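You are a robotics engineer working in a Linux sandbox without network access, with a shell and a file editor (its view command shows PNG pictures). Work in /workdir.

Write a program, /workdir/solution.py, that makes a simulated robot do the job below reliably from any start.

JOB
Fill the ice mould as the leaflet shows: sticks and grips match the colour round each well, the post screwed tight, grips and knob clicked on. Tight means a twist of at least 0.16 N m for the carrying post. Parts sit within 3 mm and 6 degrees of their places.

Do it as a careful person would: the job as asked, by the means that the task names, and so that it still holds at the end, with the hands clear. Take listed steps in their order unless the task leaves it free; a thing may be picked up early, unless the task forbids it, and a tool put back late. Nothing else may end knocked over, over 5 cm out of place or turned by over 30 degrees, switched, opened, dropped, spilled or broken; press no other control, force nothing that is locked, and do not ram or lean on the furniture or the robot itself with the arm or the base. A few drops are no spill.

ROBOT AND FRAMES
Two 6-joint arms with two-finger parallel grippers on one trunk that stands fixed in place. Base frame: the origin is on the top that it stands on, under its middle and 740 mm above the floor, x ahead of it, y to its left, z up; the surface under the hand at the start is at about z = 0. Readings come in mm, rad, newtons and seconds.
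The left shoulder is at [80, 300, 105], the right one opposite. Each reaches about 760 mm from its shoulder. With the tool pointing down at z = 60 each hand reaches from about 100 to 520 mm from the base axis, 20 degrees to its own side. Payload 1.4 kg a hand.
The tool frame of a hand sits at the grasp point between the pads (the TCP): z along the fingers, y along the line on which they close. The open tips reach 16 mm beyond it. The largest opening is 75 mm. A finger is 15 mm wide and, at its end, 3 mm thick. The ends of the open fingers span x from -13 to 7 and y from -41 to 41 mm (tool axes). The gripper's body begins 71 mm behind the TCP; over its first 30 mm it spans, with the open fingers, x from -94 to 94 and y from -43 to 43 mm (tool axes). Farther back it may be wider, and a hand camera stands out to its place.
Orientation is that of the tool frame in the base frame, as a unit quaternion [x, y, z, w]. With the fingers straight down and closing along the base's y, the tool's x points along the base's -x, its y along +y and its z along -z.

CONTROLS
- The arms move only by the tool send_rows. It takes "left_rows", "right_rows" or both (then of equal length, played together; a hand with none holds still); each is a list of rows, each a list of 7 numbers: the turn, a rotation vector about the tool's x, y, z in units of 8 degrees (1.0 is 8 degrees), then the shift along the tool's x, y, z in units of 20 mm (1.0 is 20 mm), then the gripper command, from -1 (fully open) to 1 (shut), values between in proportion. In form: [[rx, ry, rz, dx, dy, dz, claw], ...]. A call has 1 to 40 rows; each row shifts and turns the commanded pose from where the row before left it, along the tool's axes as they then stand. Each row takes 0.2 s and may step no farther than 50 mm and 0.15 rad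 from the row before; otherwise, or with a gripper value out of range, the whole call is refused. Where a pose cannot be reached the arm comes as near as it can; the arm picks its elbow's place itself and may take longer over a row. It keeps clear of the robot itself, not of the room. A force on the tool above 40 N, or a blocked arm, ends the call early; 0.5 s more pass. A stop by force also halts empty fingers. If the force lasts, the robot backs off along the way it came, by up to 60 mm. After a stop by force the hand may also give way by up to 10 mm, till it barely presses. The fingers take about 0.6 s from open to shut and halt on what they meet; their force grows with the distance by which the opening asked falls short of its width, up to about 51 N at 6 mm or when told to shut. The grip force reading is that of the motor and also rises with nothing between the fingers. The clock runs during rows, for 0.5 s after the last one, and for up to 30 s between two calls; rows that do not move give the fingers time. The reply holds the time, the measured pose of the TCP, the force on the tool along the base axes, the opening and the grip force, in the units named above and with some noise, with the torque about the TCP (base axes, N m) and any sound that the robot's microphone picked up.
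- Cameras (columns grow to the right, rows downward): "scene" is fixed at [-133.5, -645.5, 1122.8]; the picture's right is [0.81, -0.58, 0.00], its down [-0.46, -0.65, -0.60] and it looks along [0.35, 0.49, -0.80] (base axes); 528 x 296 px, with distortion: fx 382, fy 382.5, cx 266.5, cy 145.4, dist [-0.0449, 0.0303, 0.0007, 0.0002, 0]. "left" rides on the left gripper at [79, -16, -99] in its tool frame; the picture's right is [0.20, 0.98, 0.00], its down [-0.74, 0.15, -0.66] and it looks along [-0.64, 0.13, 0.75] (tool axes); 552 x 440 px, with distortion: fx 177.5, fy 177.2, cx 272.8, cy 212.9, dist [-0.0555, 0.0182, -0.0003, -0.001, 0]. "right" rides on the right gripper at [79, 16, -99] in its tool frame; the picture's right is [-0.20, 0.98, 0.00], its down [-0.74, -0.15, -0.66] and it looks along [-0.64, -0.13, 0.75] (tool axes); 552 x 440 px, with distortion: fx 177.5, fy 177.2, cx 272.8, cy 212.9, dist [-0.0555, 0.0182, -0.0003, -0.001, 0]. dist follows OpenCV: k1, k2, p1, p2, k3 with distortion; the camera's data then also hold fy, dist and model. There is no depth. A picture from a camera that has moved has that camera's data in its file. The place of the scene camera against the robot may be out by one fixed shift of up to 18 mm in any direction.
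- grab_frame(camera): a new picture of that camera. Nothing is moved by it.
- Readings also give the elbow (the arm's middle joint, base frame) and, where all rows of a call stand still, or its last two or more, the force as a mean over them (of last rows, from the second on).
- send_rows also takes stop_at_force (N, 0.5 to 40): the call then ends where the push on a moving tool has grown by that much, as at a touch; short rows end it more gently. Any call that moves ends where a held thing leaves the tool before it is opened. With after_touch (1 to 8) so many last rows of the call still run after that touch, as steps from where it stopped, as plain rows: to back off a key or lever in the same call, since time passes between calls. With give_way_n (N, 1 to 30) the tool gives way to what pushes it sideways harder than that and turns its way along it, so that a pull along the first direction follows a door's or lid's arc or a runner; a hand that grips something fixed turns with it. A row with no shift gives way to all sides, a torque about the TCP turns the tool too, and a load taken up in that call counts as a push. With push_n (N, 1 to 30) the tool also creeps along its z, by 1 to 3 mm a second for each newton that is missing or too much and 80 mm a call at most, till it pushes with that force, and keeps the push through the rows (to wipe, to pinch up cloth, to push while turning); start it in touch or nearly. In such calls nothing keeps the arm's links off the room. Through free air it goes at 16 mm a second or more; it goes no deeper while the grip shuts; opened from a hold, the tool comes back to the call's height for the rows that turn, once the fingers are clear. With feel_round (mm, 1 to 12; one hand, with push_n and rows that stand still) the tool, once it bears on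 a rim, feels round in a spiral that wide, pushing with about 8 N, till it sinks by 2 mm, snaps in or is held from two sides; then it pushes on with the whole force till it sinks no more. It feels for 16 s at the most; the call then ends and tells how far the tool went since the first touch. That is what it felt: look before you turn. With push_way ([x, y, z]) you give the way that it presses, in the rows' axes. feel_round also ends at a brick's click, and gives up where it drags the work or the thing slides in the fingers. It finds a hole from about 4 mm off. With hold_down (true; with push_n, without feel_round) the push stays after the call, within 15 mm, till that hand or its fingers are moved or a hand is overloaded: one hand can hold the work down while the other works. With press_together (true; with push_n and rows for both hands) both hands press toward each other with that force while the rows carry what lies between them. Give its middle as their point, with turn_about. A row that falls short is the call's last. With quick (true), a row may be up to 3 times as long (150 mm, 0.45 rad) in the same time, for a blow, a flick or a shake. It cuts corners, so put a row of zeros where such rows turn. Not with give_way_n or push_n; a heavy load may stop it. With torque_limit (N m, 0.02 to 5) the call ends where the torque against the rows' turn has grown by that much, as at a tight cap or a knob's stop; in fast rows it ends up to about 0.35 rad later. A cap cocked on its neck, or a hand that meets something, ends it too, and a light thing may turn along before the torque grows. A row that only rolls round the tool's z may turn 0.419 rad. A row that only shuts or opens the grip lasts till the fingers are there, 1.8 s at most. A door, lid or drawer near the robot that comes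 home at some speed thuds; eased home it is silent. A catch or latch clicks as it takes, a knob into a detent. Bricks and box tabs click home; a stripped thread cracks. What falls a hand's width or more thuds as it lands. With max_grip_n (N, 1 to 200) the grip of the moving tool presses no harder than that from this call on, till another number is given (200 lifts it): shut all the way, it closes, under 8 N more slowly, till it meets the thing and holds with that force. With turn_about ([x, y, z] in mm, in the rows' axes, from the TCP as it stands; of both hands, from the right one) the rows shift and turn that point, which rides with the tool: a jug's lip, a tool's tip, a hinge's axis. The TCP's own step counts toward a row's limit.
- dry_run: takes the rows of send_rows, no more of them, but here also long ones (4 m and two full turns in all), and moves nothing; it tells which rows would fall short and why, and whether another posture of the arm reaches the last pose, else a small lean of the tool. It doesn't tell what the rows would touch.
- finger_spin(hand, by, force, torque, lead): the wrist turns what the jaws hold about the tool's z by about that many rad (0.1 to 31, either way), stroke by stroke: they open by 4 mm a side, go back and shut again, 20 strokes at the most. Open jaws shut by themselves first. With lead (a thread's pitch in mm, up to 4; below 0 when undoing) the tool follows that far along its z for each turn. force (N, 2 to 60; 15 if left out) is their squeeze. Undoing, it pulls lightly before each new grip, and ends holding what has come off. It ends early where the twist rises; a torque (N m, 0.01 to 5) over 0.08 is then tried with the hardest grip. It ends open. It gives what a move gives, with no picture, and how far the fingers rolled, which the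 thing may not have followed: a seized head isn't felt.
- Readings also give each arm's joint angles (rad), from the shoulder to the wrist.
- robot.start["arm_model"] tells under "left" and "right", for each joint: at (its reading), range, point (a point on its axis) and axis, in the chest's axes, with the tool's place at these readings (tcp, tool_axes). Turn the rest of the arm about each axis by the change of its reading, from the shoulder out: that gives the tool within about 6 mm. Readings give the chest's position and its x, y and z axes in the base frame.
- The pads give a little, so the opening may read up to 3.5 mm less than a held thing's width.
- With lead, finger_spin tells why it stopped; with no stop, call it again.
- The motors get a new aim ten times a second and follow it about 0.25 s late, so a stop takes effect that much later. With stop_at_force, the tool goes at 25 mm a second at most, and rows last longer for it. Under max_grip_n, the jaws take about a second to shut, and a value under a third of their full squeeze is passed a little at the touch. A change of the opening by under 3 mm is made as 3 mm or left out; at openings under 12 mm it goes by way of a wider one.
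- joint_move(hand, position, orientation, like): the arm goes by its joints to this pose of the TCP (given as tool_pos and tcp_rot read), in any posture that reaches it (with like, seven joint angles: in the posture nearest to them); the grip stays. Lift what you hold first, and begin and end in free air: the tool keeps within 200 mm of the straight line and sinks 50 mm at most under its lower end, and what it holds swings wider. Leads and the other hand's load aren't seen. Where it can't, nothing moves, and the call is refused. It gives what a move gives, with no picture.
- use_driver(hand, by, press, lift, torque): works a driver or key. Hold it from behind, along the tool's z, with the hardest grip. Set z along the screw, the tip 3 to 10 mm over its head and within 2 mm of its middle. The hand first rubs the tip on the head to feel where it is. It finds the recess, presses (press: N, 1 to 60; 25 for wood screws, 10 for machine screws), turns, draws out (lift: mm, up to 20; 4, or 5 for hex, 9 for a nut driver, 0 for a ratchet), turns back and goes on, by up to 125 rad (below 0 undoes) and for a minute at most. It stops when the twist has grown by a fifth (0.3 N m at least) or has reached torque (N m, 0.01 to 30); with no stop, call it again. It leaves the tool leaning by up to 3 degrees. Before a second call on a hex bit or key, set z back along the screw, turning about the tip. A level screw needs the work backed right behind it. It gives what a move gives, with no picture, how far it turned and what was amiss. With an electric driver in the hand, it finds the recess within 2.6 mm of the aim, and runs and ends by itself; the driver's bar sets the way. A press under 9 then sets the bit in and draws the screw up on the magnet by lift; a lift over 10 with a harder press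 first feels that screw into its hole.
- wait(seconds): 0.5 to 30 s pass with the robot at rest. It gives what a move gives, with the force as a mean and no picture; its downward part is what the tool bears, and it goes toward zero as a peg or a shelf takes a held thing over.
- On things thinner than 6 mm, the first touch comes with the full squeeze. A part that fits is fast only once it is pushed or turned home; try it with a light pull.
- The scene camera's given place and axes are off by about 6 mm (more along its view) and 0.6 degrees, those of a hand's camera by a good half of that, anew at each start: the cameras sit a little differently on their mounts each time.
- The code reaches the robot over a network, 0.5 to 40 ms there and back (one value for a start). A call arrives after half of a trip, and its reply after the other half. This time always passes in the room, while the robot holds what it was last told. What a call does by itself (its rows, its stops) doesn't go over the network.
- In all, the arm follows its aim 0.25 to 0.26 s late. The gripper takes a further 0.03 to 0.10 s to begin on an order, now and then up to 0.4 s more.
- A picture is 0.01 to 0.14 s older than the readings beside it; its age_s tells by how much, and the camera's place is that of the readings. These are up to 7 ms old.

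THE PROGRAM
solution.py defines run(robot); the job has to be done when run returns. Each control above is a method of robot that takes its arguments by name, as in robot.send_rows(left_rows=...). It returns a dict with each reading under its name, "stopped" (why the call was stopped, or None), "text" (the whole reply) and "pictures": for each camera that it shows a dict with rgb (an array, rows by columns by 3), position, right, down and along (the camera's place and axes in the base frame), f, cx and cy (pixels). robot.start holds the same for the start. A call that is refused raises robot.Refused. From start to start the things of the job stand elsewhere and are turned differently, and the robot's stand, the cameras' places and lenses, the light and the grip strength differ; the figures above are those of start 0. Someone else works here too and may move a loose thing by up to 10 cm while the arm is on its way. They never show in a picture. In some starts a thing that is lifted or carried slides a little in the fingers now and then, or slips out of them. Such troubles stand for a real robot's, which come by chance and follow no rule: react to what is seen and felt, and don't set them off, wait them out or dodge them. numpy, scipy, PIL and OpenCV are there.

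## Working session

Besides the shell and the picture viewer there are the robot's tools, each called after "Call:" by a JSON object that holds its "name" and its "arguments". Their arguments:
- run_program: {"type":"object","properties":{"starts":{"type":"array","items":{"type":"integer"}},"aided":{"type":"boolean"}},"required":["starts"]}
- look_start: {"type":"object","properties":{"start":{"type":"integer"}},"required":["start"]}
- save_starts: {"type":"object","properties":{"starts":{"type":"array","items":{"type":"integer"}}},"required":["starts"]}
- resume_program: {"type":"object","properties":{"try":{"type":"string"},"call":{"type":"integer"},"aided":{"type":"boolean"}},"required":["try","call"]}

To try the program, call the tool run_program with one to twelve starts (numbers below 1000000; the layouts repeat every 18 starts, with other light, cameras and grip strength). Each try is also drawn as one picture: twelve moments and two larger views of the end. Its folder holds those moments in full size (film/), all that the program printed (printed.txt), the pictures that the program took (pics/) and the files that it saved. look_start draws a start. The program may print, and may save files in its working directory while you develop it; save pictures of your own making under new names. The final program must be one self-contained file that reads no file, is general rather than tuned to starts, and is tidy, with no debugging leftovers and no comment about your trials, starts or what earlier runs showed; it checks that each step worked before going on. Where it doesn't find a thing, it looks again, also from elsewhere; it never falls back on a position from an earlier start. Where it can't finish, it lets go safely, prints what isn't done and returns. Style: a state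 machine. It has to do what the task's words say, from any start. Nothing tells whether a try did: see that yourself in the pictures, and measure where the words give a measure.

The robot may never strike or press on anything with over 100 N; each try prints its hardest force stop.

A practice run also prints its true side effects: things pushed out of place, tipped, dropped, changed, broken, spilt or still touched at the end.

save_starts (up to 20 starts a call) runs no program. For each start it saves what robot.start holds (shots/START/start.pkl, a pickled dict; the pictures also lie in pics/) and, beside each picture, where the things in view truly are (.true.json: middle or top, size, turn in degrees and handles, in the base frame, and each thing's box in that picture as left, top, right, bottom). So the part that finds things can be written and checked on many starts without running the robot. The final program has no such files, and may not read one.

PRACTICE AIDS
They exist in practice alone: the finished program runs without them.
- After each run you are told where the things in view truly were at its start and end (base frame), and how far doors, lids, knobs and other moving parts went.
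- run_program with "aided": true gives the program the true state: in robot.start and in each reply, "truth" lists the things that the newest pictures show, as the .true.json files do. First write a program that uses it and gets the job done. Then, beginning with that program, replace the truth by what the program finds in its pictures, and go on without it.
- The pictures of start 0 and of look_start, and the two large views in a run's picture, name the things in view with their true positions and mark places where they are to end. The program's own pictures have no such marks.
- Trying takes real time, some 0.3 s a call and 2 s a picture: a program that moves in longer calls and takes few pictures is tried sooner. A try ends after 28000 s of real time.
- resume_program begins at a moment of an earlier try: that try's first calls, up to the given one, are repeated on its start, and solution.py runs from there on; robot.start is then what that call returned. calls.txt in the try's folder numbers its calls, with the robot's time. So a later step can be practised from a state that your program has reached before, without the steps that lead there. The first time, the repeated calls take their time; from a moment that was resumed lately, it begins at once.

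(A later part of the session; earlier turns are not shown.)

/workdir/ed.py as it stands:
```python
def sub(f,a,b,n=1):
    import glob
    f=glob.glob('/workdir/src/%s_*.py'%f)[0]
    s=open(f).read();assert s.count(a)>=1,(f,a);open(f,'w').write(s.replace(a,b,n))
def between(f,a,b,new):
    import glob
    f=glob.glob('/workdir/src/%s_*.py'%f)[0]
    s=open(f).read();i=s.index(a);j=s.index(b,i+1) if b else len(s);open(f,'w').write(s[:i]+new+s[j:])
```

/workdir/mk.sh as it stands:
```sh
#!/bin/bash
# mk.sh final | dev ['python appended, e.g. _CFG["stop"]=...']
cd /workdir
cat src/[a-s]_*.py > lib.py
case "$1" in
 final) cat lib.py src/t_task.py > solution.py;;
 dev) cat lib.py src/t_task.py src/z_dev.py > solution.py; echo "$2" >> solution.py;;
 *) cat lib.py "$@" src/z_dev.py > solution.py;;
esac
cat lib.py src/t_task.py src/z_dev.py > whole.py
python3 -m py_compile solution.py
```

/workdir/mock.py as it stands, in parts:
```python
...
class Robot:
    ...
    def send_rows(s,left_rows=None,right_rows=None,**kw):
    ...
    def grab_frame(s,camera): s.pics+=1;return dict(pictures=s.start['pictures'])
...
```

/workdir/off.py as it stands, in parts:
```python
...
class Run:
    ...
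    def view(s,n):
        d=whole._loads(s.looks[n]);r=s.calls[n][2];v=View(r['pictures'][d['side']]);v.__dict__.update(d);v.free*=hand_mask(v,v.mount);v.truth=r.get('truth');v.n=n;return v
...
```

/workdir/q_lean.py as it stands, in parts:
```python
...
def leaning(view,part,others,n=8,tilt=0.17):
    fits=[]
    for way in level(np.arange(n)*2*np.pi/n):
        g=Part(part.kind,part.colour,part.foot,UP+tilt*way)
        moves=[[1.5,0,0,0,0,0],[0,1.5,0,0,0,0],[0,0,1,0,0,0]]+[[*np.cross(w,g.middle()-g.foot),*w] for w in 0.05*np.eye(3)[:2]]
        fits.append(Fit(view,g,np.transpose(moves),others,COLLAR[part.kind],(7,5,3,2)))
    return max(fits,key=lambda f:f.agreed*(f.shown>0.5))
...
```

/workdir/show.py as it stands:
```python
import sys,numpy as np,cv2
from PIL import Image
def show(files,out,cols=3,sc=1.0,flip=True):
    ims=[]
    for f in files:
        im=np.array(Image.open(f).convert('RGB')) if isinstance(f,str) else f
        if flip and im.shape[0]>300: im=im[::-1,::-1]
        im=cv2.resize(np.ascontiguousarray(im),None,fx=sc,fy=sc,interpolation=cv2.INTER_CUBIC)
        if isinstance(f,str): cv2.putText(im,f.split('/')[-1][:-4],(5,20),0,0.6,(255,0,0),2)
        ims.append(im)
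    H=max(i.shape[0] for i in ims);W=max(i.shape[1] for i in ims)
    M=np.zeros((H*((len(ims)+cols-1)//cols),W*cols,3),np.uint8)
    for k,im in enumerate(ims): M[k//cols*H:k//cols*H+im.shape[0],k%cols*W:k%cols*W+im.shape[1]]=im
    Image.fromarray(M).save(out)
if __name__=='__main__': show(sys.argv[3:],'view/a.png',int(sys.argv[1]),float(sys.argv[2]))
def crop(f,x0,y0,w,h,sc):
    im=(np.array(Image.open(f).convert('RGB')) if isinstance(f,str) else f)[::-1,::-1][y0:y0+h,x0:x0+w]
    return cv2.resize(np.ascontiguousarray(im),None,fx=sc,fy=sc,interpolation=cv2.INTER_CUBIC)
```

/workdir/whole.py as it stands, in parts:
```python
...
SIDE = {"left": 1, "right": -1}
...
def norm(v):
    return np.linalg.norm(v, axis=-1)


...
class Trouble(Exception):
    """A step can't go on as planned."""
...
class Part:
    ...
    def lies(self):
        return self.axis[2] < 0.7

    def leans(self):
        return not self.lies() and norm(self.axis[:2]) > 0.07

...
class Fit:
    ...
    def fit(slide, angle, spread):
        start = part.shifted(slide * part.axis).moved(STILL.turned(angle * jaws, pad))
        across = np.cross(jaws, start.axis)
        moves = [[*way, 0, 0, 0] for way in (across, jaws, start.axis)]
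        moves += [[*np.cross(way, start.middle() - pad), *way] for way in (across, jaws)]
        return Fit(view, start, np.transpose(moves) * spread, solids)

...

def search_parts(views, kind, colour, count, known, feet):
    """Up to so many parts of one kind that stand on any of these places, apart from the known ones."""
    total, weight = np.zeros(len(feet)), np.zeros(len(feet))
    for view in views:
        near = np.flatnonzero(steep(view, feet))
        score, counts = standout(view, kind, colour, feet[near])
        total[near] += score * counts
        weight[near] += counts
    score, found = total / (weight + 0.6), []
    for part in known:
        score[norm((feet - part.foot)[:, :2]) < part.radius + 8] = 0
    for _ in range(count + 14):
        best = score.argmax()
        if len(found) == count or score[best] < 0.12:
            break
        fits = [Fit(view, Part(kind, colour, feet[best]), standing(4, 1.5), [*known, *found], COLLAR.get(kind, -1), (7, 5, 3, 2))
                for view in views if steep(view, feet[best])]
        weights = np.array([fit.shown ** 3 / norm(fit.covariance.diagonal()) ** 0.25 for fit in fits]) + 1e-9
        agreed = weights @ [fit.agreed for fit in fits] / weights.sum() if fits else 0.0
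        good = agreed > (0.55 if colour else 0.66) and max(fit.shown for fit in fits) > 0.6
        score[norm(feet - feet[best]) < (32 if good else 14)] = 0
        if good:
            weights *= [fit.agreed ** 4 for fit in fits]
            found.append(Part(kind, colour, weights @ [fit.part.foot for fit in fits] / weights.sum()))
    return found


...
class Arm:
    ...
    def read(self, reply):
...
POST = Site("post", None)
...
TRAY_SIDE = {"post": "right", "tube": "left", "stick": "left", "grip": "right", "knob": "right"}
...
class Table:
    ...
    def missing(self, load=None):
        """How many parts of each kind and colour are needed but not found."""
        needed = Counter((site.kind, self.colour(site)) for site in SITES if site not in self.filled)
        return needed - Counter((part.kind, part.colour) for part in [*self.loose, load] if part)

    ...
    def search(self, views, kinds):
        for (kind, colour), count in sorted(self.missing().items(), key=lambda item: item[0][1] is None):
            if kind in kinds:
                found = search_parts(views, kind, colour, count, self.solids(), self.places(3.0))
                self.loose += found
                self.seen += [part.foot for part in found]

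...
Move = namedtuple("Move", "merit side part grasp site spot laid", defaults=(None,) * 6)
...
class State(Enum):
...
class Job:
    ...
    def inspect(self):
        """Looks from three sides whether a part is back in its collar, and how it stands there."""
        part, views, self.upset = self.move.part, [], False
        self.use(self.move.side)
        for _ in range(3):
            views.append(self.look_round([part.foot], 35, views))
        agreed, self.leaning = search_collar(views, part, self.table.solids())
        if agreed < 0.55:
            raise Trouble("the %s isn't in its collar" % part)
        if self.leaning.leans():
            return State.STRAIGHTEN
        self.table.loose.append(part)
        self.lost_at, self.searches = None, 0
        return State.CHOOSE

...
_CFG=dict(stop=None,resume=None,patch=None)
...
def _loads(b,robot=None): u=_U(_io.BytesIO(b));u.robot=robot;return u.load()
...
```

```bash
cd /workdir && cat > e_now.py <<'E'
from ed import *
sub('c','''    score, found = total / (weight + 0.6), []
    for part in known:
        score[norm((feet - part.foot)[:, :2]) < part.radius + 8] = 0
''','''    score, found = total / (weight + 0.6) * clear_of(known, feet), []
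''')
sub('c','''            found.append(Part(kind, colour, weights @ [fit.part.foot for fit in fits] / weights.sum()))
''','''            foot = weights @ [fit.part.foot for fit in fits] / weights.sum()
            found += [Part(kind, colour, foot)] if clear_of([*known, *found], foot) else []
''')
sub('c','''def search_parts(''','''def clear_of(parts, feet):
    """Whether there is room on each of these places for something else than one of the parts."""
    return np.all([norm((feet - part.foot)[..., :2]) >= part.radius + 8 for part in parts], 0)


def search_parts(''')
sub('c','''        return not self.lies() and norm(self.axis[:2]) > 0.07''','''        return self.height * norm(self.axis[:2]) > 6.5''')
E
python3 e_now.py && ./mk.sh dev "" && cat > q_ph.py <<'E'
from off import *
R=Run('056_start229');st=R.states
for s,e in zip(st,st[1:]):
    if s['state']=='SURVEY':
        j=whole._loads(s['job']);ns=[k for k in R.looks if s['n']<k<=e['n']];V=[R.view(n) for n in ns];t=j.table
        side=min(TRAY_SIDE[k] for k,_ in t.missing());kinds=[k for k in TRAY_SIDE if TRAY_SIDE[k]==side];n0=len(t.loose)
        for k in range(2,len(V)+1): t.search(V[:k],kinds)
        print(s['n'],len(V),[(str(p),p.foot[:2].round()) for p in t.loose[n0:]][:3],len(t.loose)-n0,dict(t.missing()) if len(t.missing())<3 else '')
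E
OMP_NUM_THREADS=1 python3 q_ph.py 2>&1 | tail -8 | cut -c1-250
```

```text
26 2 [('purple stick', array([412., 206.])), ('purple stick', array([352., 206.])), ('green stick', array([412., 281.]))] 12 
58 2 [('purple grip', array([ 270., -376.])), ('purple grip', array([ 226., -220.])), ('green grip', array([ 278., -301.]))] 8 {}
166 2 [] 0 {('stick', 'orange'): 1}
253 2 [] 0 {('stick', 'orange'): 1}
```

```bash
cd /workdir && cat > e_now.py <<'E'
from ed import *
sub('t','''        if agreed < 0.55:
            raise Trouble("the %s isn't in its collar" % part)''','''        if agreed < 0.6 or self.leaning.lies():
            raise Trouble("the %s isn't in its collar" % part)''')
E
python3 e_now.py; sed -n 1,75p src/e_arm.py; grep -n "resume\|start" src/z_dev.py | head; sed -n 66,82p runs/055_start229/calls.txt | cut -c1-150; head -5 runs/055_start229/printed.txt
```

```text
# ---------------------------------------------------------------- arms

BACKLASH = np.array([0.0034, 0.0012, 0.0005, 0.0006, 0.0028, 0.0014])  # a link trails its motor by this much
RUN_UP = 0.018                                                         # shorter steps stick and slip
STIFFNESS = np.array([80.0, 80, 80, 10, 10, 10]) * 1000                # N mm for each rad
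FOLDED = 2.45                                                          # an elbow that brings the wrist near the body
FULL_GRIP = 200


def lag(side, q, ways):
    """How far each joint trails its command when it runs one way (1, -1) or none: its friction grows with its load."""
    tool, points, axes = chain(side, q)
    outward = np.cross(axes[1], UP)
    reach, overhang = (tool.p - points[1]) @ outward, (tool([-44, 0, -110]) - points[3]) @ outward
    friction = np.array([7.8, 2.5 + 0.0625 * reach, 19.7, 19.7 + 0.066 * abs(overhang), 17.9, 15.7])
    return (ways * friction + [0.6, 1.3 - 0.016 * reach, -2.4, 2 - 0.074 * overhang, 0, 0.9]) / 1000


def as_row(step):
    return [*(np.degrees(rotvec(step.R)) / 8).tolist(), *(step.p / 20).tolist()]


class Arm:
    """One arm. Poses are true ones: the motors' readings corrected by a calibration."""

    def __init__(self, robot, side):
        self.robot, self.side, self.foot = robot, side, np.array([60.0, 300.0 * SIDE[side], 0.0])
        self.offsets, self.backlash, self.play = np.zeros(6), BACKLASH.copy(), np.zeros(6)
        self.base = STILL
        self.trim = np.zeros((3, 6))   # added to the lag, for each way that a joint may run
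        self.opening, self.load, self.sounds = FULL_GAP, None, ""
        self.mishaps = []              # the hand's poses when something went wrong
        self.read(robot.start)
        self.command = forward(side, self.q)
        self.first_view = self.view = View(robot.start["pictures"][side])
        self.mount = self.given_mount = self.command.inverse() @ self.view.pose

    def read(self, reply):
        side = self.side
        q = np.delete(np.array(reply[side + "_joint angles"], float), 2)
        tool = forward(side, q).p
        slopes = jacobian(side, q, tool)[:3]
        self.q = q + slopes.T @ np.linalg.solve(slopes @ slopes.T + 200 ** 2 * np.eye(3), reply[side + "_tool_pos"] - tool)
        self.gap = reply[side + "_finger_gap"]
        self.force, self.torque = np.array(reply[side + "_contact_force"]), np.array(reply[side + "_torque"])
        self.sounds += str(reply.get("heard") or "")

    def at(self):
        """Where the links are, in terms of motor angles without backlash."""
        return self.q - self.backlash * self.play

    def pose(self, q=None):
        return self.base @ forward(self.side, (self.at() if q is None else q) + self.offsets)

    def joints(self, pose):
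        q = inverse(self.side, self.base.inverse() @ pose)
        return None if q is None else q - self.offsets

    def bearing(self, point):
        return np.arctan2(point[1] - self.foot[1], point[0] - self.foot[0])

    def shape(self):
        """Points all over the hand and its load, in the tool's frame."""
        hand = hand_points(self.side, max(self.gap, self.opening))
        return np.vstack([hand, self.load.surface()]) if self.load else hand

    def look(self):
        view = self.view = View(self.robot.grab_frame(camera=self.side)["pictures"][self.side])
        view.q, view.play, view.gap = self.q, self.play, self.gap
        view.pose = self.pose() @ self.mount
        view.free *= hand_mask(view, self.mount)
        return view

    def send(self, commands):
        """Plays joint commands, one a row."""
6:_CFG=dict(stop=None,resume=None,patch=None)
22:        s._r=robot;s.start=robot.start;s.Refused=robot.Refused;s.f=open('rec.pkl','wb');s.n=0;s.dt=[];_pickle.dump(('start',{},robot.start),s.f);s.truth=robot.start.get('truth');s.t=0;s.last=None
29:            ex=[l for l in r.get('text','').split('\n') if l and not l.startswith(('left_','right_','chest','time','taken','head')) and 'joints allow' not in l]
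115:def _resumed(rec):
116:    name,n=_CFG['resume'];f=open(sorted(_glob.glob('/workdir/runs/%s*/rec.pkl'%name))[0],'rb');got=None
131:    try: _resumed(rec) if _CFG['resume'] else _run(rec)
66 102.0 s send_rows
67 102.0 s grab_frame
68 103.8 s send_rows
69 103.9 s grab_frame
70 104.8 s send_rows
71 106.8 s send_rows
72 108.4 s send_rows
73 109.5 s send_rows
74 110.3 s joint_move
75 112.0 s send_rows
76 112.1 s grab_frame
77 114.1 s send_rows
78 114.8 s send_rows
79 115.7 s joint_move
80 118.0 s send_rows
81 118.1 s grab_frame
82 119.0 s joint_move
PICK: the right arm was held up: stopped in row 5 (right hand): the held thing left the tool; the commanded pose is now the measured one
PICK: the post isn't where it was
FIND_FALLEN: not found: post
FIND_FALLEN: not found: post
PICK: the post isn't where it was
```

```bash
cd /workdir && cat > cfg_229.py <<'E'
_seen=[]
def _stop(j,s):
    if s is State.FIND_FALLEN and not _seen:
        _seen.append(1);j.move=Move(0,'right',Part('post',None,[401,-263.6,4.5]),None,POST);j.upset=True;j.table.begun=True;raise Trouble('TEST inspect')
    return s is State.SCREW or j.robot.t>700 or j.troubles>7
_CFG["stop"]=_stop
_old=run
def run(robot):
    robot.send_rows(right_rows=[[0,0,0,0,0,-1,-1]]*2+[[0,0,0,0,0,0,-1]]*3)
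    pics={}
    for s in SIDE:
        r=robot.grab_frame(camera=s);pics[s]=r['pictures'][s]
    robot.start=dict(r,pictures=pics)
    _old(robot)
E
./mk.sh dev "$(cat cfg_229.py)"
```

```text
(no output)
```

Call:
{"name": "resume_program", "arguments": {"try": "055_start229", "call": 76}}

```text
start 229: the program ran to its end; ended at 114 s after 3 calls; force stops 0; side effects: none; picture: runs/057_start229/film.png
truly, at the start (base frame, mm): freezer block middle [295.0, -44.0, 22.0], turned -95.0 degrees; mould tube middle [212.0, 285.0, 29.0], turned -90.0 degrees; cucumber stick middle [347.0, 135.0, 34.0], turned -90.0 degrees; carrot stick middle [347.0, 285.0, 34.0], turned -90.0 degrees; mould tube middle [212.0, 135.0, 29.0], turned -90.0 degrees; beetroot stick middle [407.0, 210.0, 34.0], turned -90.0 degrees; mould tube middle [272.0, 285.0, 29.0], turned -90.0 degrees; cucumber stick middle [407.0, 285.0, 34.0], turned -90.0 degrees; mould tube middle [272.0, 210.0, 29.0], turned -90.0 degrees; carrot stick middle [407.0, 135.0, 34.0], turned -90.0 degrees; beetroot stick middle [347.0, 210.0, 34.0], turned -90.0 degrees; carrying post middle [400.0, -259.0, 61.0], turned -95.0 degrees; carrying knob middle [391.0, -354.0, 20.0], turned -95.0 degrees; green grip middle [276.0, -297.0, 29.0], turned -95.0 degrees; orange grip middle [209.0, -366.0, 29.0], turned -95.0 degrees; purple grip middle [224.0, -217.0, 29.0], turned -95.0 degrees
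truly, at the end (base frame, mm): freezer block middle [295.0, -44.0, 22.0], turned -95.0 degrees; mould tube middle [212.0, 285.0, 29.0], turned -90.0 degrees; mould tube middle [212.0, 210.0, 29.0], turned -90.0 degrees; carrot stick middle [347.0, 285.0, 34.0], turned -90.0 degrees; mould tube middle [212.0, 135.0, 29.0], turned -90.0 degrees; mould tube middle [272.0, 285.0, 29.0], turned -90.0 degrees; cucumber stick middle [407.0, 285.0, 34.0], turned -90.0 degrees; mould tube middle [272.0, 210.0, 29.0], turned -90.0 degrees; carrot stick middle [407.0, 135.0, 34.0], turned -90.0 degrees; mould tube middle [272.0, 135.0, 29.0], turned -90.0 degrees; beetroot stick middle [347.0, 210.0, 34.0], turned -90.0 degrees; carrying post middle [372.0, -265.0, 62.0], turned -94.0 degrees; carrying knob middle [391.0, -354.0, 20.0], turned -95.0 degrees; green grip middle [276.0, -297.0, 29.0], turned -95.0 degrees; orange grip middle [209.0, -366.0, 29.0], turned -95.0 degrees; purple grip middle [224.0, -217.0, 29.0], turned -95.0 degrees
KeyError: 'left_joint angles'
real 0 s, cpu 0 s, 0 calls, sim 0 s
```

```bash
cd /workdir && python3 - <<'E'
s=open('cfg_229.py').read()
s=s.replace("    robot.send_rows(right","    r0=robot.send_rows(left_rows=[[0,0,0,0,0,0,-1]]*5,right").replace("dict(r,pictures=pics)","dict(r0,pictures=pics)")
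open('cfg_229.py','w').write(s)
E
./mk.sh dev "$(cat cfg_229.py)"
```

```text
(no output)
```

Call:
{"name": "resume_program", "arguments": {"try": "055_start229", "call": 76}}

```text
start 229: the program ran to its end; ended at 303 s after 136 calls; force stops 0; side effects: none; picture: runs/058_start229/film.png
truly, at the start (base frame, mm): freezer block middle [295.0, -44.0, 22.0], turned -95.0 degrees; mould tube middle [212.0, 285.0, 29.0], turned -90.0 degrees; cucumber stick middle [347.0, 135.0, 34.0], turned -90.0 degrees; carrot stick middle [347.0, 285.0, 34.0], turned -90.0 degrees; mould tube middle [212.0, 135.0, 29.0], turned -90.0 degrees; beetroot stick middle [407.0, 210.0, 34.0], turned -90.0 degrees; mould tube middle [272.0, 285.0, 29.0], turned -90.0 degrees; cucumber stick middle [407.0, 285.0, 34.0], turned -90.0 degrees; mould tube middle [272.0, 210.0, 29.0], turned -90.0 degrees; carrot stick middle [407.0, 135.0, 34.0], turned -90.0 degrees; beetroot stick middle [347.0, 210.0, 34.0], turned -90.0 degrees; carrying post middle [400.0, -259.0, 61.0], turned -95.0 degrees; carrying knob middle [391.0, -354.0, 20.0], turned -95.0 degrees; green grip middle [276.0, -297.0, 29.0], turned -95.0 degrees; orange grip middle [209.0, -366.0, 29.0], turned -95.0 degrees; purple grip middle [224.0, -217.0, 29.0], turned -95.0 degrees
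truly, at the end (base frame, mm): freezer block middle [295.0, -44.0, 22.0], turned -95.0 degrees; mould tube middle [212.0, 285.0, 29.0], turned -90.0 degrees; cucumber stick middle [347.0, 135.0, 34.0], turned -90.0 degrees; mould tube middle [212.0, 210.0, 29.0], turned -90.0 degrees; carrot stick middle [347.0, 285.0, 34.0], turned -90.0 degrees; mould tube middle [212.0, 135.0, 29.0], turned -90.0 degrees; beetroot stick middle [407.0, 210.0, 34.0], turned -90.0 degrees; mould tube middle [272.0, 285.0, 29.0], turned -90.0 degrees; cucumber stick middle [407.0, 285.0, 34.0], turned -90.0 degrees; mould tube middle [272.0, 210.0, 29.0], turned -90.0 degrees; carrot stick middle [407.0, 135.0, 34.0], turned -90.0 degrees; mould tube middle [272.0, 135.0, 29.0], turned -90.0 degrees; beetroot stick middle [347.0, 210.0, 34.0], turned -90.0 degrees; carrying post middle [295.0, -44.0, 90.0], turned -57.0 degrees; carrying knob middle [391.0, -354.0, 20.0], turned -95.0 degrees; green grip middle [276.0, -297.0, 29.0], turned -95.0 degrees
START: a pose is out of the left arm's reach
FIND_FALLEN: TEST inspect
SEARCH_COLLAR: 0.75 lean 34 way -172 foot [ 5.52 -0.71  9.92] mid [ 375. -269.   62.] cpu 7
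STRAIGHTEN: the post leaned in its collar, and has to be looked at anew
SEARCH_COLLAR: 0.81 lean 1 way -168 foot [2.27 0.13 1.64] mid [ 402. -264.   63.] cpu 7
real 285 s, cpu 27 s, 133 calls, sim 303 s
```

```bash
cd /workdir && rm -rf src_058 && cp -r src src_058 && ./mk.sh final && cp solution.py sol_final_e.py && wc -l solution.py && awk 'length>130{print FILENAME": "FNR": "length}' solution.py; grep -n -i "test\|debug\|start [0-9]\|run [0-9]\|earlier run\|trial\|open(\|pickle\|truth" solution.py; python3 -m pyflakes solution.py 2>&1 | head; python3 - <<'E'
import ast,re,collections
s=open('/workdir/solution.py').read();t=ast.parse(s)
names=collections.Counter(re.findall(r'[A-Za-z_]\w*',s))
for n in ast.walk(t):
    if isinstance(n,(ast.FunctionDef,ast.ClassDef)) and names[n.name]<2 and n.name.upper() not in names: print('unused def',n.name)
    if isinstance(n,ast.Assign) and n in t.body:
        for x in ast.walk(n.targets[0]):
            if isinstance(x,ast.Name) and names[x.id]<2: print('unused const',x.id)
    if isinstance(n,(ast.Import,ast.ImportFrom)):
        for a in n.names:
            if names[(a.asname or a.name).split('.')[-1]]<2: print('unused import',a.name)
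E
sed -n 1,30p solution.py; diff sol_final_d.py solution.py | grep -c '^[<>]'
```

```text
2150 solution.py
python3.13: No module named pyflakes
unused def __matmul__
unused def __call__
unused def __str__
"""Fills the ice mould in the leaflet's order: post, tubes, sticks, grips, knob."""
import re
from collections import Counter, namedtuple
from contextlib import suppress
from enum import Enum, auto
from functools import lru_cache
from itertools import product

import cv2
import numpy as np
from scipy.optimize import least_squares
from scipy.sparse.csgraph import dijkstra
from scipy.spatial.transform import Rotation

# ---------------------------------------------------------------- geometry (mm, rad)

UP = np.array([0.0, 0.0, 1.0])
FINGERS_DOWN = np.diag([-1.0, 1.0, -1.0])
SIDE = {"left": 1, "right": -1}
OTHER = {"left": "right", "right": "left"}

UPPER_ARM, FOREARM, FOREARM_RISE, WRIST_DROP = 264.0, np.hypot(245, 60), np.arctan2(60, 245), 74.0
WRIST_TO_TCP = np.array([44.0, 0.0, 166.3])
JOINT_MIN = np.array([-2.583, -1.536, 0.33, -1.536, 0.035, -2.059])
JOINT_MAX = np.array([3.019, 2.059, 3.054, 1.536, 3.107, 2.059])


def rot_x(a):
    c, s = np.cos(a), np.sin(a)
    return np.array([[1, 0, 0], [0, c, -s], [0, s, c]])
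135
```

Call:
{"name": "run_program", "arguments": {"starts": [245,246,247,248,249,250,251,252,253,254,255,256]}}

```text
start 245: the program ran to its end; ended at 802 s after 627 calls; force stops 0; side effects: none; picture: runs/059_start245/film.png
truly, at the start (base frame, mm): freezer block middle [313.0, -59.0, 22.0], turned -84.0 degrees; mould tube middle [212.0, 285.0, 29.0], turned -90.0 degrees; cucumber stick middle [347.0, 135.0, 34.0], turned -90.0 degrees; mould tube middle [212.0, 210.0, 29.0], turned -90.0 degrees; carrot stick middle [347.0, 285.0, 34.0], turned -90.0 degrees; mould tube middle [212.0, 135.0, 29.0], turned -90.0 degrees; beetroot stick middle [407.0, 210.0, 34.0], turned -90.0 degrees; mould tube middle [272.0, 285.0, 29.0], turned -90.0 degrees; cucumber stick middle [407.0, 285.0, 34.0], turned -90.0 degrees; mould tube middle [272.0, 210.0, 29.0], turned -90.0 degrees; carrot stick middle [407.0, 135.0, 34.0], turned -90.0 degrees; mould tube middle [272.0, 135.0, 29.0], turned -90.0 degrees; beetroot stick middle [347.0, 210.0, 34.0], turned -90.0 degrees; carrying post middle [391.0, -266.0, 61.0], turned -89.0 degrees; carrying knob middle [393.0, -361.0, 20.0], turned -89.0 degrees; green grip middle [272.0, -318.0, 29.0], turned -89.0 degrees
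truly, at the end (base frame, mm): freezer block middle [266.0, -26.0, 22.0], turned -84.0 degrees; mould tube middle [272.0, -90.0, 35.0], turned -171.0 degrees; cucumber stick middle [273.0, -91.0, 44.0], turned -121.0 degrees; mould tube middle [324.0, -52.0, 35.0], turned -92.0 degrees; carrot stick middle [325.0, -53.0, 44.0], turned -100.0 degrees; mould tube middle [318.0, 12.0, 35.0], turned -170.0 degrees; beetroot stick middle [317.0, 12.0, 44.0], turned -129.0 degrees; mould tube middle [214.0, -65.0, 35.0], turned 150.0 degrees; cucumber stick middle [259.0, 38.0, 44.0], turned -140.0 degrees; mould tube middle [207.0, 0.0, 35.0], turned -99.0 degrees; carrot stick middle [206.0, -1.0, 44.0], turned -134.0 degrees; mould tube middle [258.0, 38.0, 35.0], turned -130.0 degrees; beetroot stick middle [214.0, -65.0, 44.0], turned -134.0 degrees; carrying post middle [266.0, -26.0, 85.0], turned -34.0 degrees; carrying knob middle [266.0, -26.0, 144.0], turned -24.0 degrees; green grip middle [272.0, -90.0, 76.0], turned -24.0 degrees
The mould is filled.

start 246: the program ran to its end; ended at 794 s after 620 calls; force stops 0; side effects: none; picture: runs/059_start246/film.png
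truly, at the start (base frame, mm): freezer block middle [293.0, 8.0, 22.0], turned -86.0 degrees; mould tube middle [214.0, 358.0, 29.0], turned -93.0 degrees; cucumber stick middle [342.0, 201.0, 34.0], turned -93.0 degrees; mould tube middle [211.0, 283.0, 29.0], turned -93.0 degrees; carrot stick middle [349.0, 351.0, 34.0], turned -93.0 degrees; mould tube middle [207.0, 208.0, 29.0], turned -93.0 degrees; beetroot stick middle [405.0, 273.0, 34.0], turned -93.0 degrees; mould tube middle [274.0, 355.0, 29.0], turned -93.0 degrees; cucumber stick middle [409.0, 348.0, 34.0], turned -93.0 degrees; mould tube middle [271.0, 280.0, 29.0], turned -93.0 degrees; carrot stick middle [402.0, 199.0, 34.0], turned -93.0 degrees; mould tube middle [267.0, 205.0, 29.0], turned -93.0 degrees; beetroot stick middle [346.0, 276.0, 34.0], turned -93.0 degrees; carrying post middle [403.0, -225.0, 61.0], turned -90.0 degrees; carrying knob middle [403.0, -320.0, 20.0], turned -90.0 degrees; green grip middle [283.0, -275.0, 29.0], turned -90.0 degrees
truly, at the end (base frame, mm): freezer block middle [293.0, 8.0, 22.0], turned -86.0 degrees; mould tube middle [297.0, -55.0, 35.0], turned 150.0 degrees; cucumber stick middle [299.0, -56.0, 44.0], turned -130.0 degrees; mould tube middle [350.0, -19.0, 35.0], turned -128.0 degrees; carrot stick middle [351.0, -20.0, 44.0], turned -159.0 degrees; mould tube middle [346.0, 45.0, 35.0], turned 144.0 degrees; beetroot stick middle [240.0, -29.0, 44.0], turned -152.0 degrees; mould tube middle [288.0, 73.0, 35.0], turned 161.0 degrees; cucumber stick middle [288.0, 73.0, 44.0], turned -146.0 degrees; mould tube middle [239.0, -28.0, 35.0], turned -88.0 degrees; carrot stick middle [235.0, 36.0, 44.0], turned -136.0 degrees; mould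 tube middle [235.0, 36.0, 35.0], turned -113.0 degrees; beetroot stick middle [346.0, 43.0, 44.0], turned -139.0 degrees; carrying post middle [293.0, 8.0, 85.0], turned -43.0 degrees; carrying knob middle [293.0, 8.0, 144.0], turned -33.0 degrees; green grip middle [297.0, -55.0, 76.0], turned -43.0 degrees
The mould is filled.

start 247: the program ran to its end; ended at 810 s after 673 calls; force stops 0; side effects: none; picture: runs/059_start247/film.png
truly, at the start (base frame, mm): freezer block middle [295.0, -44.0, 22.0], turned -95.0 degrees; mould tube middle [212.0, 285.0, 29.0], turned -90.0 degrees; cucumber stick middle [347.0, 135.0, 34.0], turned -90.0 degrees; mould tube middle [212.0, 210.0, 29.0], turned -90.0 degrees; carrot stick middle [347.0, 285.0, 34.0], turned -90.0 degrees; mould tube middle [212.0, 135.0, 29.0], turned -90.0 degrees; beetroot stick middle [407.0, 210.0, 34.0], turned -90.0 degrees; mould tube middle [272.0, 285.0, 29.0], turned -90.0 degrees; cucumber stick middle [407.0, 285.0, 34.0], turned -90.0 degrees; mould tube middle [272.0, 210.0, 29.0], turned -90.0 degrees; carrot stick middle [407.0, 135.0, 34.0], turned -90.0 degrees; mould tube middle [272.0, 135.0, 29.0], turned -90.0 degrees; beetroot stick middle [347.0, 210.0, 34.0], turned -90.0 degrees; carrying post middle [400.0, -259.0, 61.0], turned -95.0 degrees; carrying knob middle [391.0, -354.0, 20.0], turned -95.0 degrees; green grip middle [276.0, -297.0, 29.0], turned -95.0 degrees
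truly, at the end (base frame, mm): freezer block middle [295.0, -44.0, 22.0], turned -96.0 degrees; mould tube middle [347.0, -81.0, 35.0], turned -127.0 degrees; cucumber stick middle [289.0, -107.0, 44.0], turned -134.0 degrees; mould tube middle [289.0, -107.0, 35.0], turned -152.0 degrees; mould tube middle [237.0, -71.0, 35.0], turned -28.0 degrees; beetroot stick middle [238.0, -72.0, 44.0], turned -140.0 degrees; mould tube middle [353.0, -17.0, 35.0], turned -89.0 degrees; cucumber stick middle [302.0, 20.0, 44.0], turned -136.0 degrees; mould tube middle [302.0, 20.0, 35.0], turned -155.0 degrees; carrot stick middle [243.0, -7.0, 44.0], turned -131.0 degrees; mould tube middle [243.0, -6.0, 35.0], turned -94.0 degrees; beetroot stick middle [355.0, -17.0, 44.0], turned -131.0 degrees; carrying post middle [295.0, -44.0, 85.0], turned -62.0 degrees; carrying knob middle [295.0, -44.0, 144.0], turned -38.0 degrees; green grip middle [289.0, -107.0, 76.0], turned -49.0 degrees; orange grip middle [347.0, -81.0, 76.0], turned -7.0 degrees
The mould is filled.

start 248: the program ran to its end; ended at 819 s after 649 calls; force stops 0; side effects: none; picture: runs/059_start248/film.png
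truly, at the start (base frame, mm): freezer block middle [369.0, -148.0, 22.0], turned -91.0 degrees; mould tube middle [262.0, 185.0, 29.0], turned -90.0 degrees; cucumber stick middle [397.0, 35.0, 34.0], turned -90.0 degrees; mould tube middle [262.0, 110.0, 29.0], turned -90.0 degrees; carrot stick middle [397.0, 185.0, 34.0], turned -90.0 degrees; mould tube middle [262.0, 35.0, 29.0], turned -90.0 degrees; beetroot stick middle [457.0, 110.0, 34.0], turned -90.0 degrees; mould tube middle [322.0, 185.0, 29.0], turned -90.0 degrees; cucumber stick middle [457.0, 185.0, 34.0], turned -90.0 degrees; mould tube middle [322.0, 110.0, 29.0], turned -90.0 degrees; carrot stick middle [457.0, 35.0, 34.0], turned -90.0 degrees; mould tube middle [322.0, 35.0, 29.0], turned -90.0 degrees; beetroot stick middle [397.0, 110.0, 34.0], turned -90.0 degrees; carrying post middle [429.0, -398.0, 61.0], turned -97.0 degrees; carrying knob middle [417.0, -492.0, 20.0], turned -97.0 degrees; green grip middle [303.0, -433.0, 29.0], turned -97.0 degrees
truly, at the end (base frame, mm): freezer block middle [369.0, -148.0, 22.0], turned -91.0 degrees; mould tube middle [425.0, -117.0, 35.0], turned -157.0 degrees; cucumber stick middle [367.0, -212.0, 44.0], turned -119.0 degrees; mould tube middle [312.0, -180.0, 35.0], turned -63.0 degrees; carrot stick middle [315.0, -116.0, 44.0], turned -129.0 degrees; mould tube middle [423.0, -181.0, 35.0], turned 174.0 degrees; beetroot stick middle [313.0, -178.0, 44.0], turned -118.0 degrees; mould tube middle [370.0, -84.0, 35.0], turned -145.0 degrees; cucumber stick middle [369.0, -85.0, 44.0], turned -118.0 degrees; mould tube middle [314.0, -116.0, 35.0], turned -99.0 degrees; carrot stick middle [424.0, -181.0, 44.0], turned -100.0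 degrees; mould tube middle [367.0, -213.0, 35.0], turned -68.0 degrees; beetroot stick middle [425.0, -118.0, 44.0], turned -110.0 degrees; carrying post middle [369.0, -148.0, 85.0], turned -62.0 degrees; carrying knob middle [369.0, -148.0, 144.0], turned -44.0 degrees; green grip middle [367.0, -213.0, 76.0], turned -54.0 degrees
The mould is filled.

start 249: the program ran to its end; ended at 797 s after 644 calls; force stops 0; side effects: none; picture: runs/059_start249/film.png
truly, at the start (base frame, mm): freezer block middle [313.0, 45.0, 22.0], turned -83.0 degrees; mould tube middle [212.0, 385.0, 29.0], turned -90.0 degrees; cucumber stick middle [347.0, 235.0, 34.0], turned -90.0 degrees; mould tube middle [212.0, 310.0, 29.0], turned -90.0 degrees; carrot stick middle [347.0, 385.0, 34.0], turned -90.0 degrees; mould tube middle [212.0, 235.0, 29.0], turned -90.0 degrees; beetroot stick middle [407.0, 310.0, 34.0], turned -90.0 degrees; mould tube middle [272.0, 385.0, 29.0], turned -90.0 degrees; cucumber stick middle [407.0, 385.0, 34.0], turned -90.0 degrees; mould tube middle [272.0, 310.0, 29.0], turned -90.0 degrees; carrot stick middle [407.0, 235.0, 34.0], turned -90.0 degrees; mould tube middle [272.0, 235.0, 29.0], turned -90.0 degrees; beetroot stick middle [347.0, 310.0, 34.0], turned -90.0 degrees; carrying post middle [389.0, -186.0, 61.0], turned -87.0 degrees; carrying knob middle [394.0, -281.0, 20.0], turned -87.0 degrees; green grip middle [272.0, -243.0, 29.0], turned -87.0 degrees
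truly, at the end (base frame, mm): freezer block middle [313.0, 45.0, 22.0], turned -83.0 degrees; mould tube middle [363.0, 84.0, 35.0], turned 72.0 degrees; cucumber stick middle [322.0, -19.0, 44.0], turned -141.0 degrees; mould tube middle [371.0, 20.0, 35.0], turned -140.0 degrees; carrot stick middle [372.0, 22.0, 44.0], turned -121.0 degrees; mould tube middle [320.0, -19.0, 35.0], turned -148.0 degrees; beetroot stick middle [260.0, 6.0, 44.0], turned -147.0 degrees; mould tube middle [254.0, 69.0, 35.0], turned -150.0 degrees; cucumber stick middle [304.0, 108.0, 44.0], turned -144.0 degrees; mould tube middle [261.0, 6.0, 35.0], turned -76.0 degrees; carrot stick middle [254.0, 69.0, 44.0], turned -129.0 degrees; mould tube middle [304.0, 108.0, 35.0], turned -170.0 degrees; beetroot stick middle [365.0, 83.0, 44.0], turned -136.0 degrees; carrying post middle [313.0, 45.0, 85.0], turned -51.0 degrees; carrying knob middle [313.0, 45.0, 144.0], turned -34.0 degrees; green grip middle [320.0, -19.0, 76.0], turned -40.0 degrees
The mould is filled.

start 250: the program ran to its end; ended at 900 s after 708 calls; force stops 0; side effects: none; picture: runs/059_start250/film.png
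truly, at the start (base frame, mm): freezer block middle [384.0, 1.0, 22.0], turned -102.0 degrees; mould tube middle [265.0, 357.0, 29.0], turned -94.0 degrees; cucumber stick middle [389.0, 199.0, 34.0], turned -94.0 degrees; mould tube middle [260.0, 283.0, 29.0], turned -94.0 degrees; carrot stick middle [399.0, 349.0, 34.0], turned -94.0 degrees; mould tube middle [255.0, 208.0, 29.0], turned -94.0 degrees; beetroot stick middle [454.0, 270.0, 34.0], turned -94.0 degrees; mould tube middle [324.0, 354.0, 29.0], turned -94.0 degrees; cucumber stick middle [459.0, 345.0, 34.0], turned -94.0 degrees; mould tube middle [320.0, 279.0, 29.0], turned -94.0 degrees; carrot stick middle [449.0, 195.0, 34.0], turned -94.0 degrees; mould tube middle [315.0, 204.0, 29.0], turned -94.0 degrees; beetroot stick middle [394.0, 274.0, 34.0], turned -94.0 degrees; carrying post middle [454.0, -214.0, 61.0], turned -89.0 degrees; carrying knob middle [455.0, -309.0, 20.0], turned -89.0 degrees; green grip middle [335.0, -265.0, 29.0], turned -89.0 degrees
truly, at the end (base frame, mm): freezer block middle [384.0, 1.0, 22.0], turned -102.0 degrees; mould tube middle [371.0, -62.0, 35.0], turned 164.0 degrees; cucumber stick middle [371.0, -63.0, 44.0], turned -101.0 degrees; mould tube middle [432.0, -42.0, 35.0], turned -129.0 degrees; carrot stick middle [434.0, -42.0, 44.0], turned -141.0 degrees; mould tube middle [445.0, 21.0, 35.0], turned -81.0 degrees; beetroot stick middle [324.0, -19.0, 44.0], turned -139.0 degrees; mould tube middle [336.0, 43.0, 35.0], turned -154.0 degrees; cucumber stick middle [398.0, 63.0, 44.0], turned -131.0 degrees; mould tube middle [397.0, 64.0, 35.0], turned 165.0 degrees; carrot stick middle [337.0, 42.0, 44.0], turned -121.0 degrees; mould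 tube middle [323.0, -19.0, 35.0], turned -56.0 degrees; beetroot stick middle [445.0, 23.0, 44.0], turned -151.0 degrees; carrying post middle [384.0, 1.0, 85.0], turned -53.0 degrees; carrying knob middle [384.0, 1.0, 144.0], turned -46.0 degrees; green grip middle [371.0, -62.0, 76.0], turned -60.0 degrees
The mould is filled.

start 251: the program ran to its end; ended at 791 s after 619 calls; force stops 0; side effects: none; picture: runs/059_start251/film.png
truly, at the start (base frame, mm): freezer block middle [344.0, 3.0, 22.0], turned -82.0 degrees; mould tube middle [273.0, 362.0, 29.0], turned -98.0 degrees; cucumber stick middle [385.0, 194.0, 34.0], turned -98.0 degrees; mould tube middle [262.0, 288.0, 29.0], turned -98.0 degrees; carrot stick middle [407.0, 342.0, 34.0], turned -98.0 degrees; mould tube middle [251.0, 213.0, 29.0], turned -98.0 degrees; beetroot stick middle [455.0, 259.0, 34.0], turned -98.0 degrees; mould tube middle [332.0, 353.0, 29.0], turned -98.0 degrees; cucumber stick middle [466.0, 333.0, 34.0], turned -98.0 degrees; mould tube middle [321.0, 279.0, 29.0], turned -98.0 degrees; carrot stick middle [444.0, 185.0, 34.0], turned -98.0 degrees; mould tube middle [311.0, 205.0, 29.0], turned -98.0 degrees; beetroot stick middle [396.0, 268.0, 34.0], turned -98.0 degrees; carrying post middle [408.0, -208.0, 61.0], turned -84.0 degrees; carrying knob middle [418.0, -302.0, 20.0], turned -84.0 degrees; green grip middle [294.0, -270.0, 29.0], turned -84.0 degrees
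truly, at the end (base frame, mm): freezer block middle [344.0, 3.0, 22.0], turned -82.0 degrees; mould tube middle [395.0, 43.0, 35.0], turned 131.0 degrees; cucumber stick middle [354.0, -60.0, 44.0], turned -144.0 degrees; mould tube middle [404.0, -21.0, 35.0], turned -140.0 degrees; carrot stick middle [403.0, -20.0, 44.0], turned -117.0 degrees; mould tube middle [353.0, -60.0, 35.0], turned -139.0 degrees; beetroot stick middle [294.0, -35.0, 44.0], turned -145.0 degrees; mould tube middle [285.0, 27.0, 35.0], turned -147.0 degrees; cucumber stick middle [336.0, 66.0, 44.0], turned -143.0 degrees; mould tube middle [294.0, -36.0, 35.0], turned -67.0 degrees; carrot stick middle [285.0, 27.0, 44.0], turned -132.0 degrees; mould tube middle [335.0, 67.0, 35.0], turned -145.0 degrees; beetroot stick middle [396.0, 43.0, 44.0], turned -135.0 degrees; carrying post middle [344.0, 3.0, 85.0], turned -48.0 degrees; carrying knob middle [344.0, 3.0, 144.0], turned -37.0 degrees; green grip middle [353.0, -60.0, 76.0], turned -51.0 degrees
The mould is filled.

start 252: the program ran to its end; ended at 800 s after 640 calls; force stops 0; side effects: none; picture: runs/059_start252/film.png
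truly, at the start (base frame, mm): freezer block middle [353.0, -12.0, 22.0], turned -84.0 degrees; mould tube middle [262.0, 335.0, 29.0], turned -90.0 degrees; cucumber stick middle [397.0, 185.0, 34.0], turned -90.0 degrees; mould tube middle [262.0, 260.0, 29.0], turned -90.0 degrees; carrot stick middle [397.0, 335.0, 34.0], turned -90.0 degrees; mould tube middle [262.0, 185.0, 29.0], turned -90.0 degrees; beetroot stick middle [457.0, 260.0, 34.0], turned -90.0 degrees; mould tube middle [322.0, 335.0, 29.0], turned -90.0 degrees; cucumber stick middle [457.0, 335.0, 34.0], turned -90.0 degrees; mould tube middle [322.0, 260.0, 29.0], turned -90.0 degrees; carrot stick middle [457.0, 185.0, 34.0], turned -90.0 degrees; mould tube middle [322.0, 185.0, 29.0], turned -90.0 degrees; beetroot stick middle [397.0, 260.0, 34.0], turned -90.0 degrees; carrying post middle [444.0, -209.0, 61.0], turned -90.0 degrees; carrying knob middle [443.0, -304.0, 20.0], turned -90.0 degrees; green grip middle [323.0, -258.0, 29.0], turned -90.0 degrees
truly, at the end (base frame, mm): freezer block middle [353.0, -12.0, 22.0], turned -84.0 degrees; mould tube middle [412.0, -37.0, 35.0], turned -157.0 degrees; cucumber stick middle [359.0, -76.0, 44.0], turned -137.0 degrees; mould tube middle [359.0, -75.0, 35.0], turned -135.0 degrees; carrot stick middle [411.0, -38.0, 44.0], turned -147.0 degrees; mould tube middle [405.0, 26.0, 35.0], turned -178.0 degrees; beetroot stick middle [301.0, -50.0, 44.0], turned -141.0 degrees; mould tube middle [301.0, -49.0, 35.0], turned -77.0 degrees; cucumber stick middle [347.0, 51.0, 44.0], turned -136.0 degrees; mould tube middle [346.0, 52.0, 35.0], turned -148.0 degrees; carrot stick middle [294.0, 13.0, 44.0], turned -126.0 degrees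; mould tube middle [294.0, 14.0, 35.0], turned -104.0 degrees; beetroot stick middle [405.0, 25.0, 44.0], turned -129.0 degrees; carrying post middle [353.0, -12.0, 85.0], turned -57.0 degrees; carrying knob middle [353.0, -12.0, 144.0], turned -43.0 degrees; green grip middle [359.0, -75.0, 76.0], turned -61.0 degrees
The mould is filled.

start 253: the program ran to its end; ended at 932 s after 1041 calls; force stops 0; side effects: none; picture: runs/059_start253/film.png
truly, at the start (base frame, mm): freezer block middle [288.0, -51.0, 22.0], turned -96.0 degrees; mould tube middle [162.0, 285.0, 29.0], turned -90.0 degrees; cucumber stick middle [297.0, 135.0, 34.0], turned -90.0 degrees; mould tube middle [162.0, 210.0, 29.0], turned -90.0 degrees; carrot stick middle [297.0, 285.0, 34.0], turned -90.0 degrees; mould tube middle [162.0, 135.0, 29.0], turned -90.0 degrees; beetroot stick middle [357.0, 210.0, 34.0], turned -90.0 degrees; mould tube middle [222.0, 285.0, 29.0], turned -90.0 degrees; cucumber stick middle [357.0, 285.0, 34.0], turned -90.0 degrees; mould tube middle [222.0, 210.0, 29.0], turned -90.0 degrees; carrot stick middle [357.0, 135.0, 34.0], turned -90.0 degrees; mould tube middle [222.0, 135.0, 29.0], turned -90.0 degrees; beetroot stick middle [297.0, 210.0, 34.0], turned -90.0 degrees; carrying post middle [351.0, -287.0, 61.0], turned -93.0 degrees; carrying knob middle [346.0, -382.0, 20.0], turned -93.0 degrees; green grip middle [228.0, -331.0, 29.0], turned -93.0 degrees
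truly, at the end (base frame, mm): freezer block middle [288.0, -51.0, 22.0], turned -96.0 degrees; mould tube middle [346.0, -24.0, 35.0], turned -122.0 degrees; cucumber stick middle [282.0, -114.0, 44.0], turned -127.0 degrees; mould tube middle [339.0, -88.0, 35.0], turned -106.0 degrees; mould tube middle [294.0, 14.0, 35.0], turned -145.0 degrees; beetroot stick middle [229.0, -79.0, 44.0], turned -137.0 degrees; mould tube middle [281.0, -114.0, 35.0], turned 178.0 degrees; cucumber stick middle [293.0, 14.0, 44.0], turned -137.0 degrees; mould tube middle [229.0, -77.0, 35.0], turned -73.0 degrees; carrot stick middle [235.0, -14.0, 44.0], turned -120.0 degrees; mould tube middle [235.0, -13.0, 35.0], turned -77.0 degrees; beetroot stick middle [346.0, -24.0, 44.0], turned -130.0 degrees; carrying post middle [288.0, -51.0, 85.0], turned -45.0 degrees; carrying knob middle [288.0, -51.0, 144.0], turned -33.0 degrees; green grip middle [281.0, -114.0, 76.0], turned -26.0 degrees; orange grip middle [339.0, -88.0, 76.0], turned 9.0 degrees
FIND_FALLEN: not found: post, tube, purple grip, green grip, orange grip, knob
The mould is filled.

start 254: the program ran to its end; ended at 844 s after 787 calls; force stops 0; side effects: none; picture: runs/059_start254/film.png
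truly, at the start (base frame, mm): freezer block middle [255.0, -143.0, 22.0], turned -86.0 degrees; mould tube middle [162.0, 185.0, 29.0], turned -90.0 degrees; cucumber stick middle [297.0, 35.0, 34.0], turned -90.0 degrees; mould tube middle [162.0, 110.0, 29.0], turned -90.0 degrees; carrot stick middle [297.0, 185.0, 34.0], turned -90.0 degrees; mould tube middle [162.0, 35.0, 29.0], turned -90.0 degrees; beetroot stick middle [357.0, 110.0, 34.0], turned -90.0 degrees; mould tube middle [222.0, 185.0, 29.0], turned -90.0 degrees; cucumber stick middle [357.0, 185.0, 34.0], turned -90.0 degrees; mould tube middle [222.0, 110.0, 29.0], turned -90.0 degrees; carrot stick middle [357.0, 35.0, 34.0], turned -90.0 degrees; mould tube middle [222.0, 35.0, 29.0], turned -90.0 degrees; beetroot stick middle [297.0, 110.0, 34.0], turned -90.0 degrees; carrying post middle [345.0, -384.0, 61.0], turned -92.0 degrees; carrying knob middle [342.0, -479.0, 20.0], turned -92.0 degrees; green grip middle [224.0, -430.0, 29.0], turned -92.0 degrees
truly, at the end (base frame, mm): freezer block middle [255.0, -143.0, 22.0], turned -86.0 degrees; mould tube middle [202.0, -179.0, 35.0], turned -130.0 degrees; cucumber stick middle [250.0, -80.0, 44.0], turned -103.0 degrees; mould tube middle [308.0, -107.0, 35.0], turned -165.0 degrees; carrot stick middle [314.0, -172.0, 44.0], turned -173.0 degrees; mould tube middle [260.0, -207.0, 35.0], turned -91.0 degrees; beetroot stick middle [307.0, -108.0, 44.0], turned -136.0 degrees; mould tube middle [313.0, -171.0, 35.0], turned 130.0 degrees; cucumber stick middle [259.0, -207.0, 44.0], turned -125.0 degrees; mould tube middle [198.0, -116.0, 35.0], turned -65.0 degrees; carrot stick middle [198.0, -116.0, 44.0], turned -99.0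 degrees; mould tube middle [250.0, -80.0, 35.0], turned -113.0 degrees; beetroot stick middle [202.0, -180.0, 44.0], turned -112.0 degrees; carrying post middle [255.0, -143.0, 85.0], turned -28.0 degrees; green grip middle [260.0, -207.0, 76.0], turned -28.0 degrees; orange grip middle [198.0, -116.0, 76.0], turned 19.0 degrees
CENTRE: the fingers missed the green stick
The mould is filled.

start 255: the program ran to its end; ended at 842 s after 657 calls; force stops 0; side effects: none; picture: runs/059_start255/film.png
truly, at the start (base frame, mm): freezer block middle [374.0, 10.0, 22.0], turned -96.0 degrees; mould tube middle [262.0, 335.0, 29.0], turned -90.0 degrees; cucumber stick middle [397.0, 185.0, 34.0], turned -90.0 degrees; mould tube middle [262.0, 260.0, 29.0], turned -90.0 degrees; carrot stick middle [397.0, 335.0, 34.0], turned -90.0 degrees; mould tube middle [262.0, 185.0, 29.0], turned -90.0 degrees; beetroot stick middle [457.0, 260.0, 34.0], turned -90.0 degrees; mould tube middle [322.0, 335.0, 29.0], turned -90.0 degrees; cucumber stick middle [457.0, 335.0, 34.0], turned -90.0 degrees; mould tube middle [322.0, 260.0, 29.0], turned -90.0 degrees; carrot stick middle [457.0, 185.0, 34.0], turned -90.0 degrees; mould tube middle [322.0, 185.0, 29.0], turned -90.0 degrees; beetroot stick middle [397.0, 260.0, 34.0], turned -90.0 degrees; carrying post middle [438.0, -240.0, 61.0], turned -96.0 degrees; carrying knob middle [429.0, -335.0, 20.0], turned -96.0 degrees; green grip middle [314.0, -278.0, 29.0], turned -96.0 degrees
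truly, at the end (base frame, mm): freezer block middle [374.0, 10.0, 22.0], turned -96.0 degrees; mould tube middle [368.0, -54.0, 35.0], turned 179.0 degrees; cucumber stick middle [368.0, -55.0, 44.0], turned -139.0 degrees; mould tube middle [426.0, -27.0, 35.0], turned -111.0 degrees; mould tube middle [433.0, 37.0, 35.0], turned -58.0 degrees; beetroot stick middle [315.0, -17.0, 44.0], turned -135.0 degrees; mould tube middle [380.0, 74.0, 35.0], turned -180.0 degrees; cucumber stick middle [380.0, 73.0, 44.0], turned -132.0 degrees; mould tube middle [316.0, -17.0, 35.0], turned -73.0 degrees; carrot stick middle [322.0, 47.0, 44.0], turned -119.0 degrees; mould tube middle [322.0, 47.0, 35.0], turned -109.0 degrees; beetroot stick middle [433.0, 36.0, 44.0], turned -138.0 degrees; carrying post middle [374.0, 10.0, 85.0], turned -51.0 degrees; carrying knob middle [374.0, 10.0, 144.0], turned -45.0 degrees; green grip middle [368.0, -54.0, 76.0], turned -60.0 degrees; orange grip middle [426.0, -27.0, 76.0], turned -24.0 degrees
The mould is filled.

start 256: the program ran to its end; ended at 825 s after 655 calls; force stops 0; side effects: none; picture: runs/059_start256/film.png
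truly, at the start (base frame, mm): freezer block middle [371.0, -97.0, 22.0], turned -92.0 degrees; mould tube middle [266.0, 254.0, 29.0], turned -95.0 degrees; cucumber stick middle [389.0, 94.0, 34.0], turned -95.0 degrees; mould tube middle [261.0, 179.0, 29.0], turned -95.0 degrees; carrot stick middle [401.0, 243.0, 34.0], turned -95.0 degrees; beetroot stick middle [455.0, 164.0, 34.0], turned -95.0 degrees; mould tube middle [326.0, 249.0, 29.0], turned -95.0 degrees; cucumber stick middle [461.0, 239.0, 34.0], turned -95.0 degrees; mould tube middle [320.0, 174.0, 29.0], turned -95.0 degrees; carrot stick middle [449.0, 89.0, 34.0], turned -95.0 degrees; mould tube middle [314.0, 100.0, 29.0], turned -95.0 degrees; beetroot stick middle [395.0, 169.0, 34.0], turned -95.0 degrees; carrying post middle [439.0, -337.0, 61.0], turned -92.0 degrees; carrying knob middle [435.0, -432.0, 20.0], turned -92.0 degrees; green grip middle [317.0, -382.0, 29.0], turned -92.0 degrees; orange grip middle [254.0, -455.0, 29.0], turned -92.0 degrees
truly, at the end (base frame, mm): freezer block middle [371.0, -97.0, 22.0], turned -92.0 degrees; mould tube middle [369.0, -160.0, 35.0], turned -112.0 degrees; cucumber stick middle [368.0, -161.0, 44.0], turned -79.0 degrees; mould tube middle [428.0, -67.0, 35.0], turned 173.0 degrees; carrot stick middle [426.0, -132.0, 44.0], turned -169.0 degrees; mould tube middle [425.0, -131.0, 35.0], turned -172.0 degrees; beetroot stick middle [314.0, -128.0, 44.0], turned -136.0 degrees; mould tube middle [315.0, -127.0, 35.0], turned -84.0 degrees; cucumber stick middle [374.0, -33.0, 44.0], turned -133.0 degrees; mould tube middle [373.0, -32.0, 35.0], turned -155.0 degrees; carrot stick middle [317.0, -63.0, 44.0], turned -121.0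 degrees; mould tube middle [317.0, -62.0, 35.0], turned -89.0 degrees; beetroot stick middle [427.0, -67.0, 44.0], turned -125.0 degrees; carrying post middle [371.0, -97.0, 85.0], turned -49.0 degrees; carrying knob middle [371.0, -97.0, 144.0], turned -38.0 degrees; green grip middle [369.0, -160.0, 76.0], turned -48.0 degrees
ALIGN: the block isn't where it was
The mould is filled.
```

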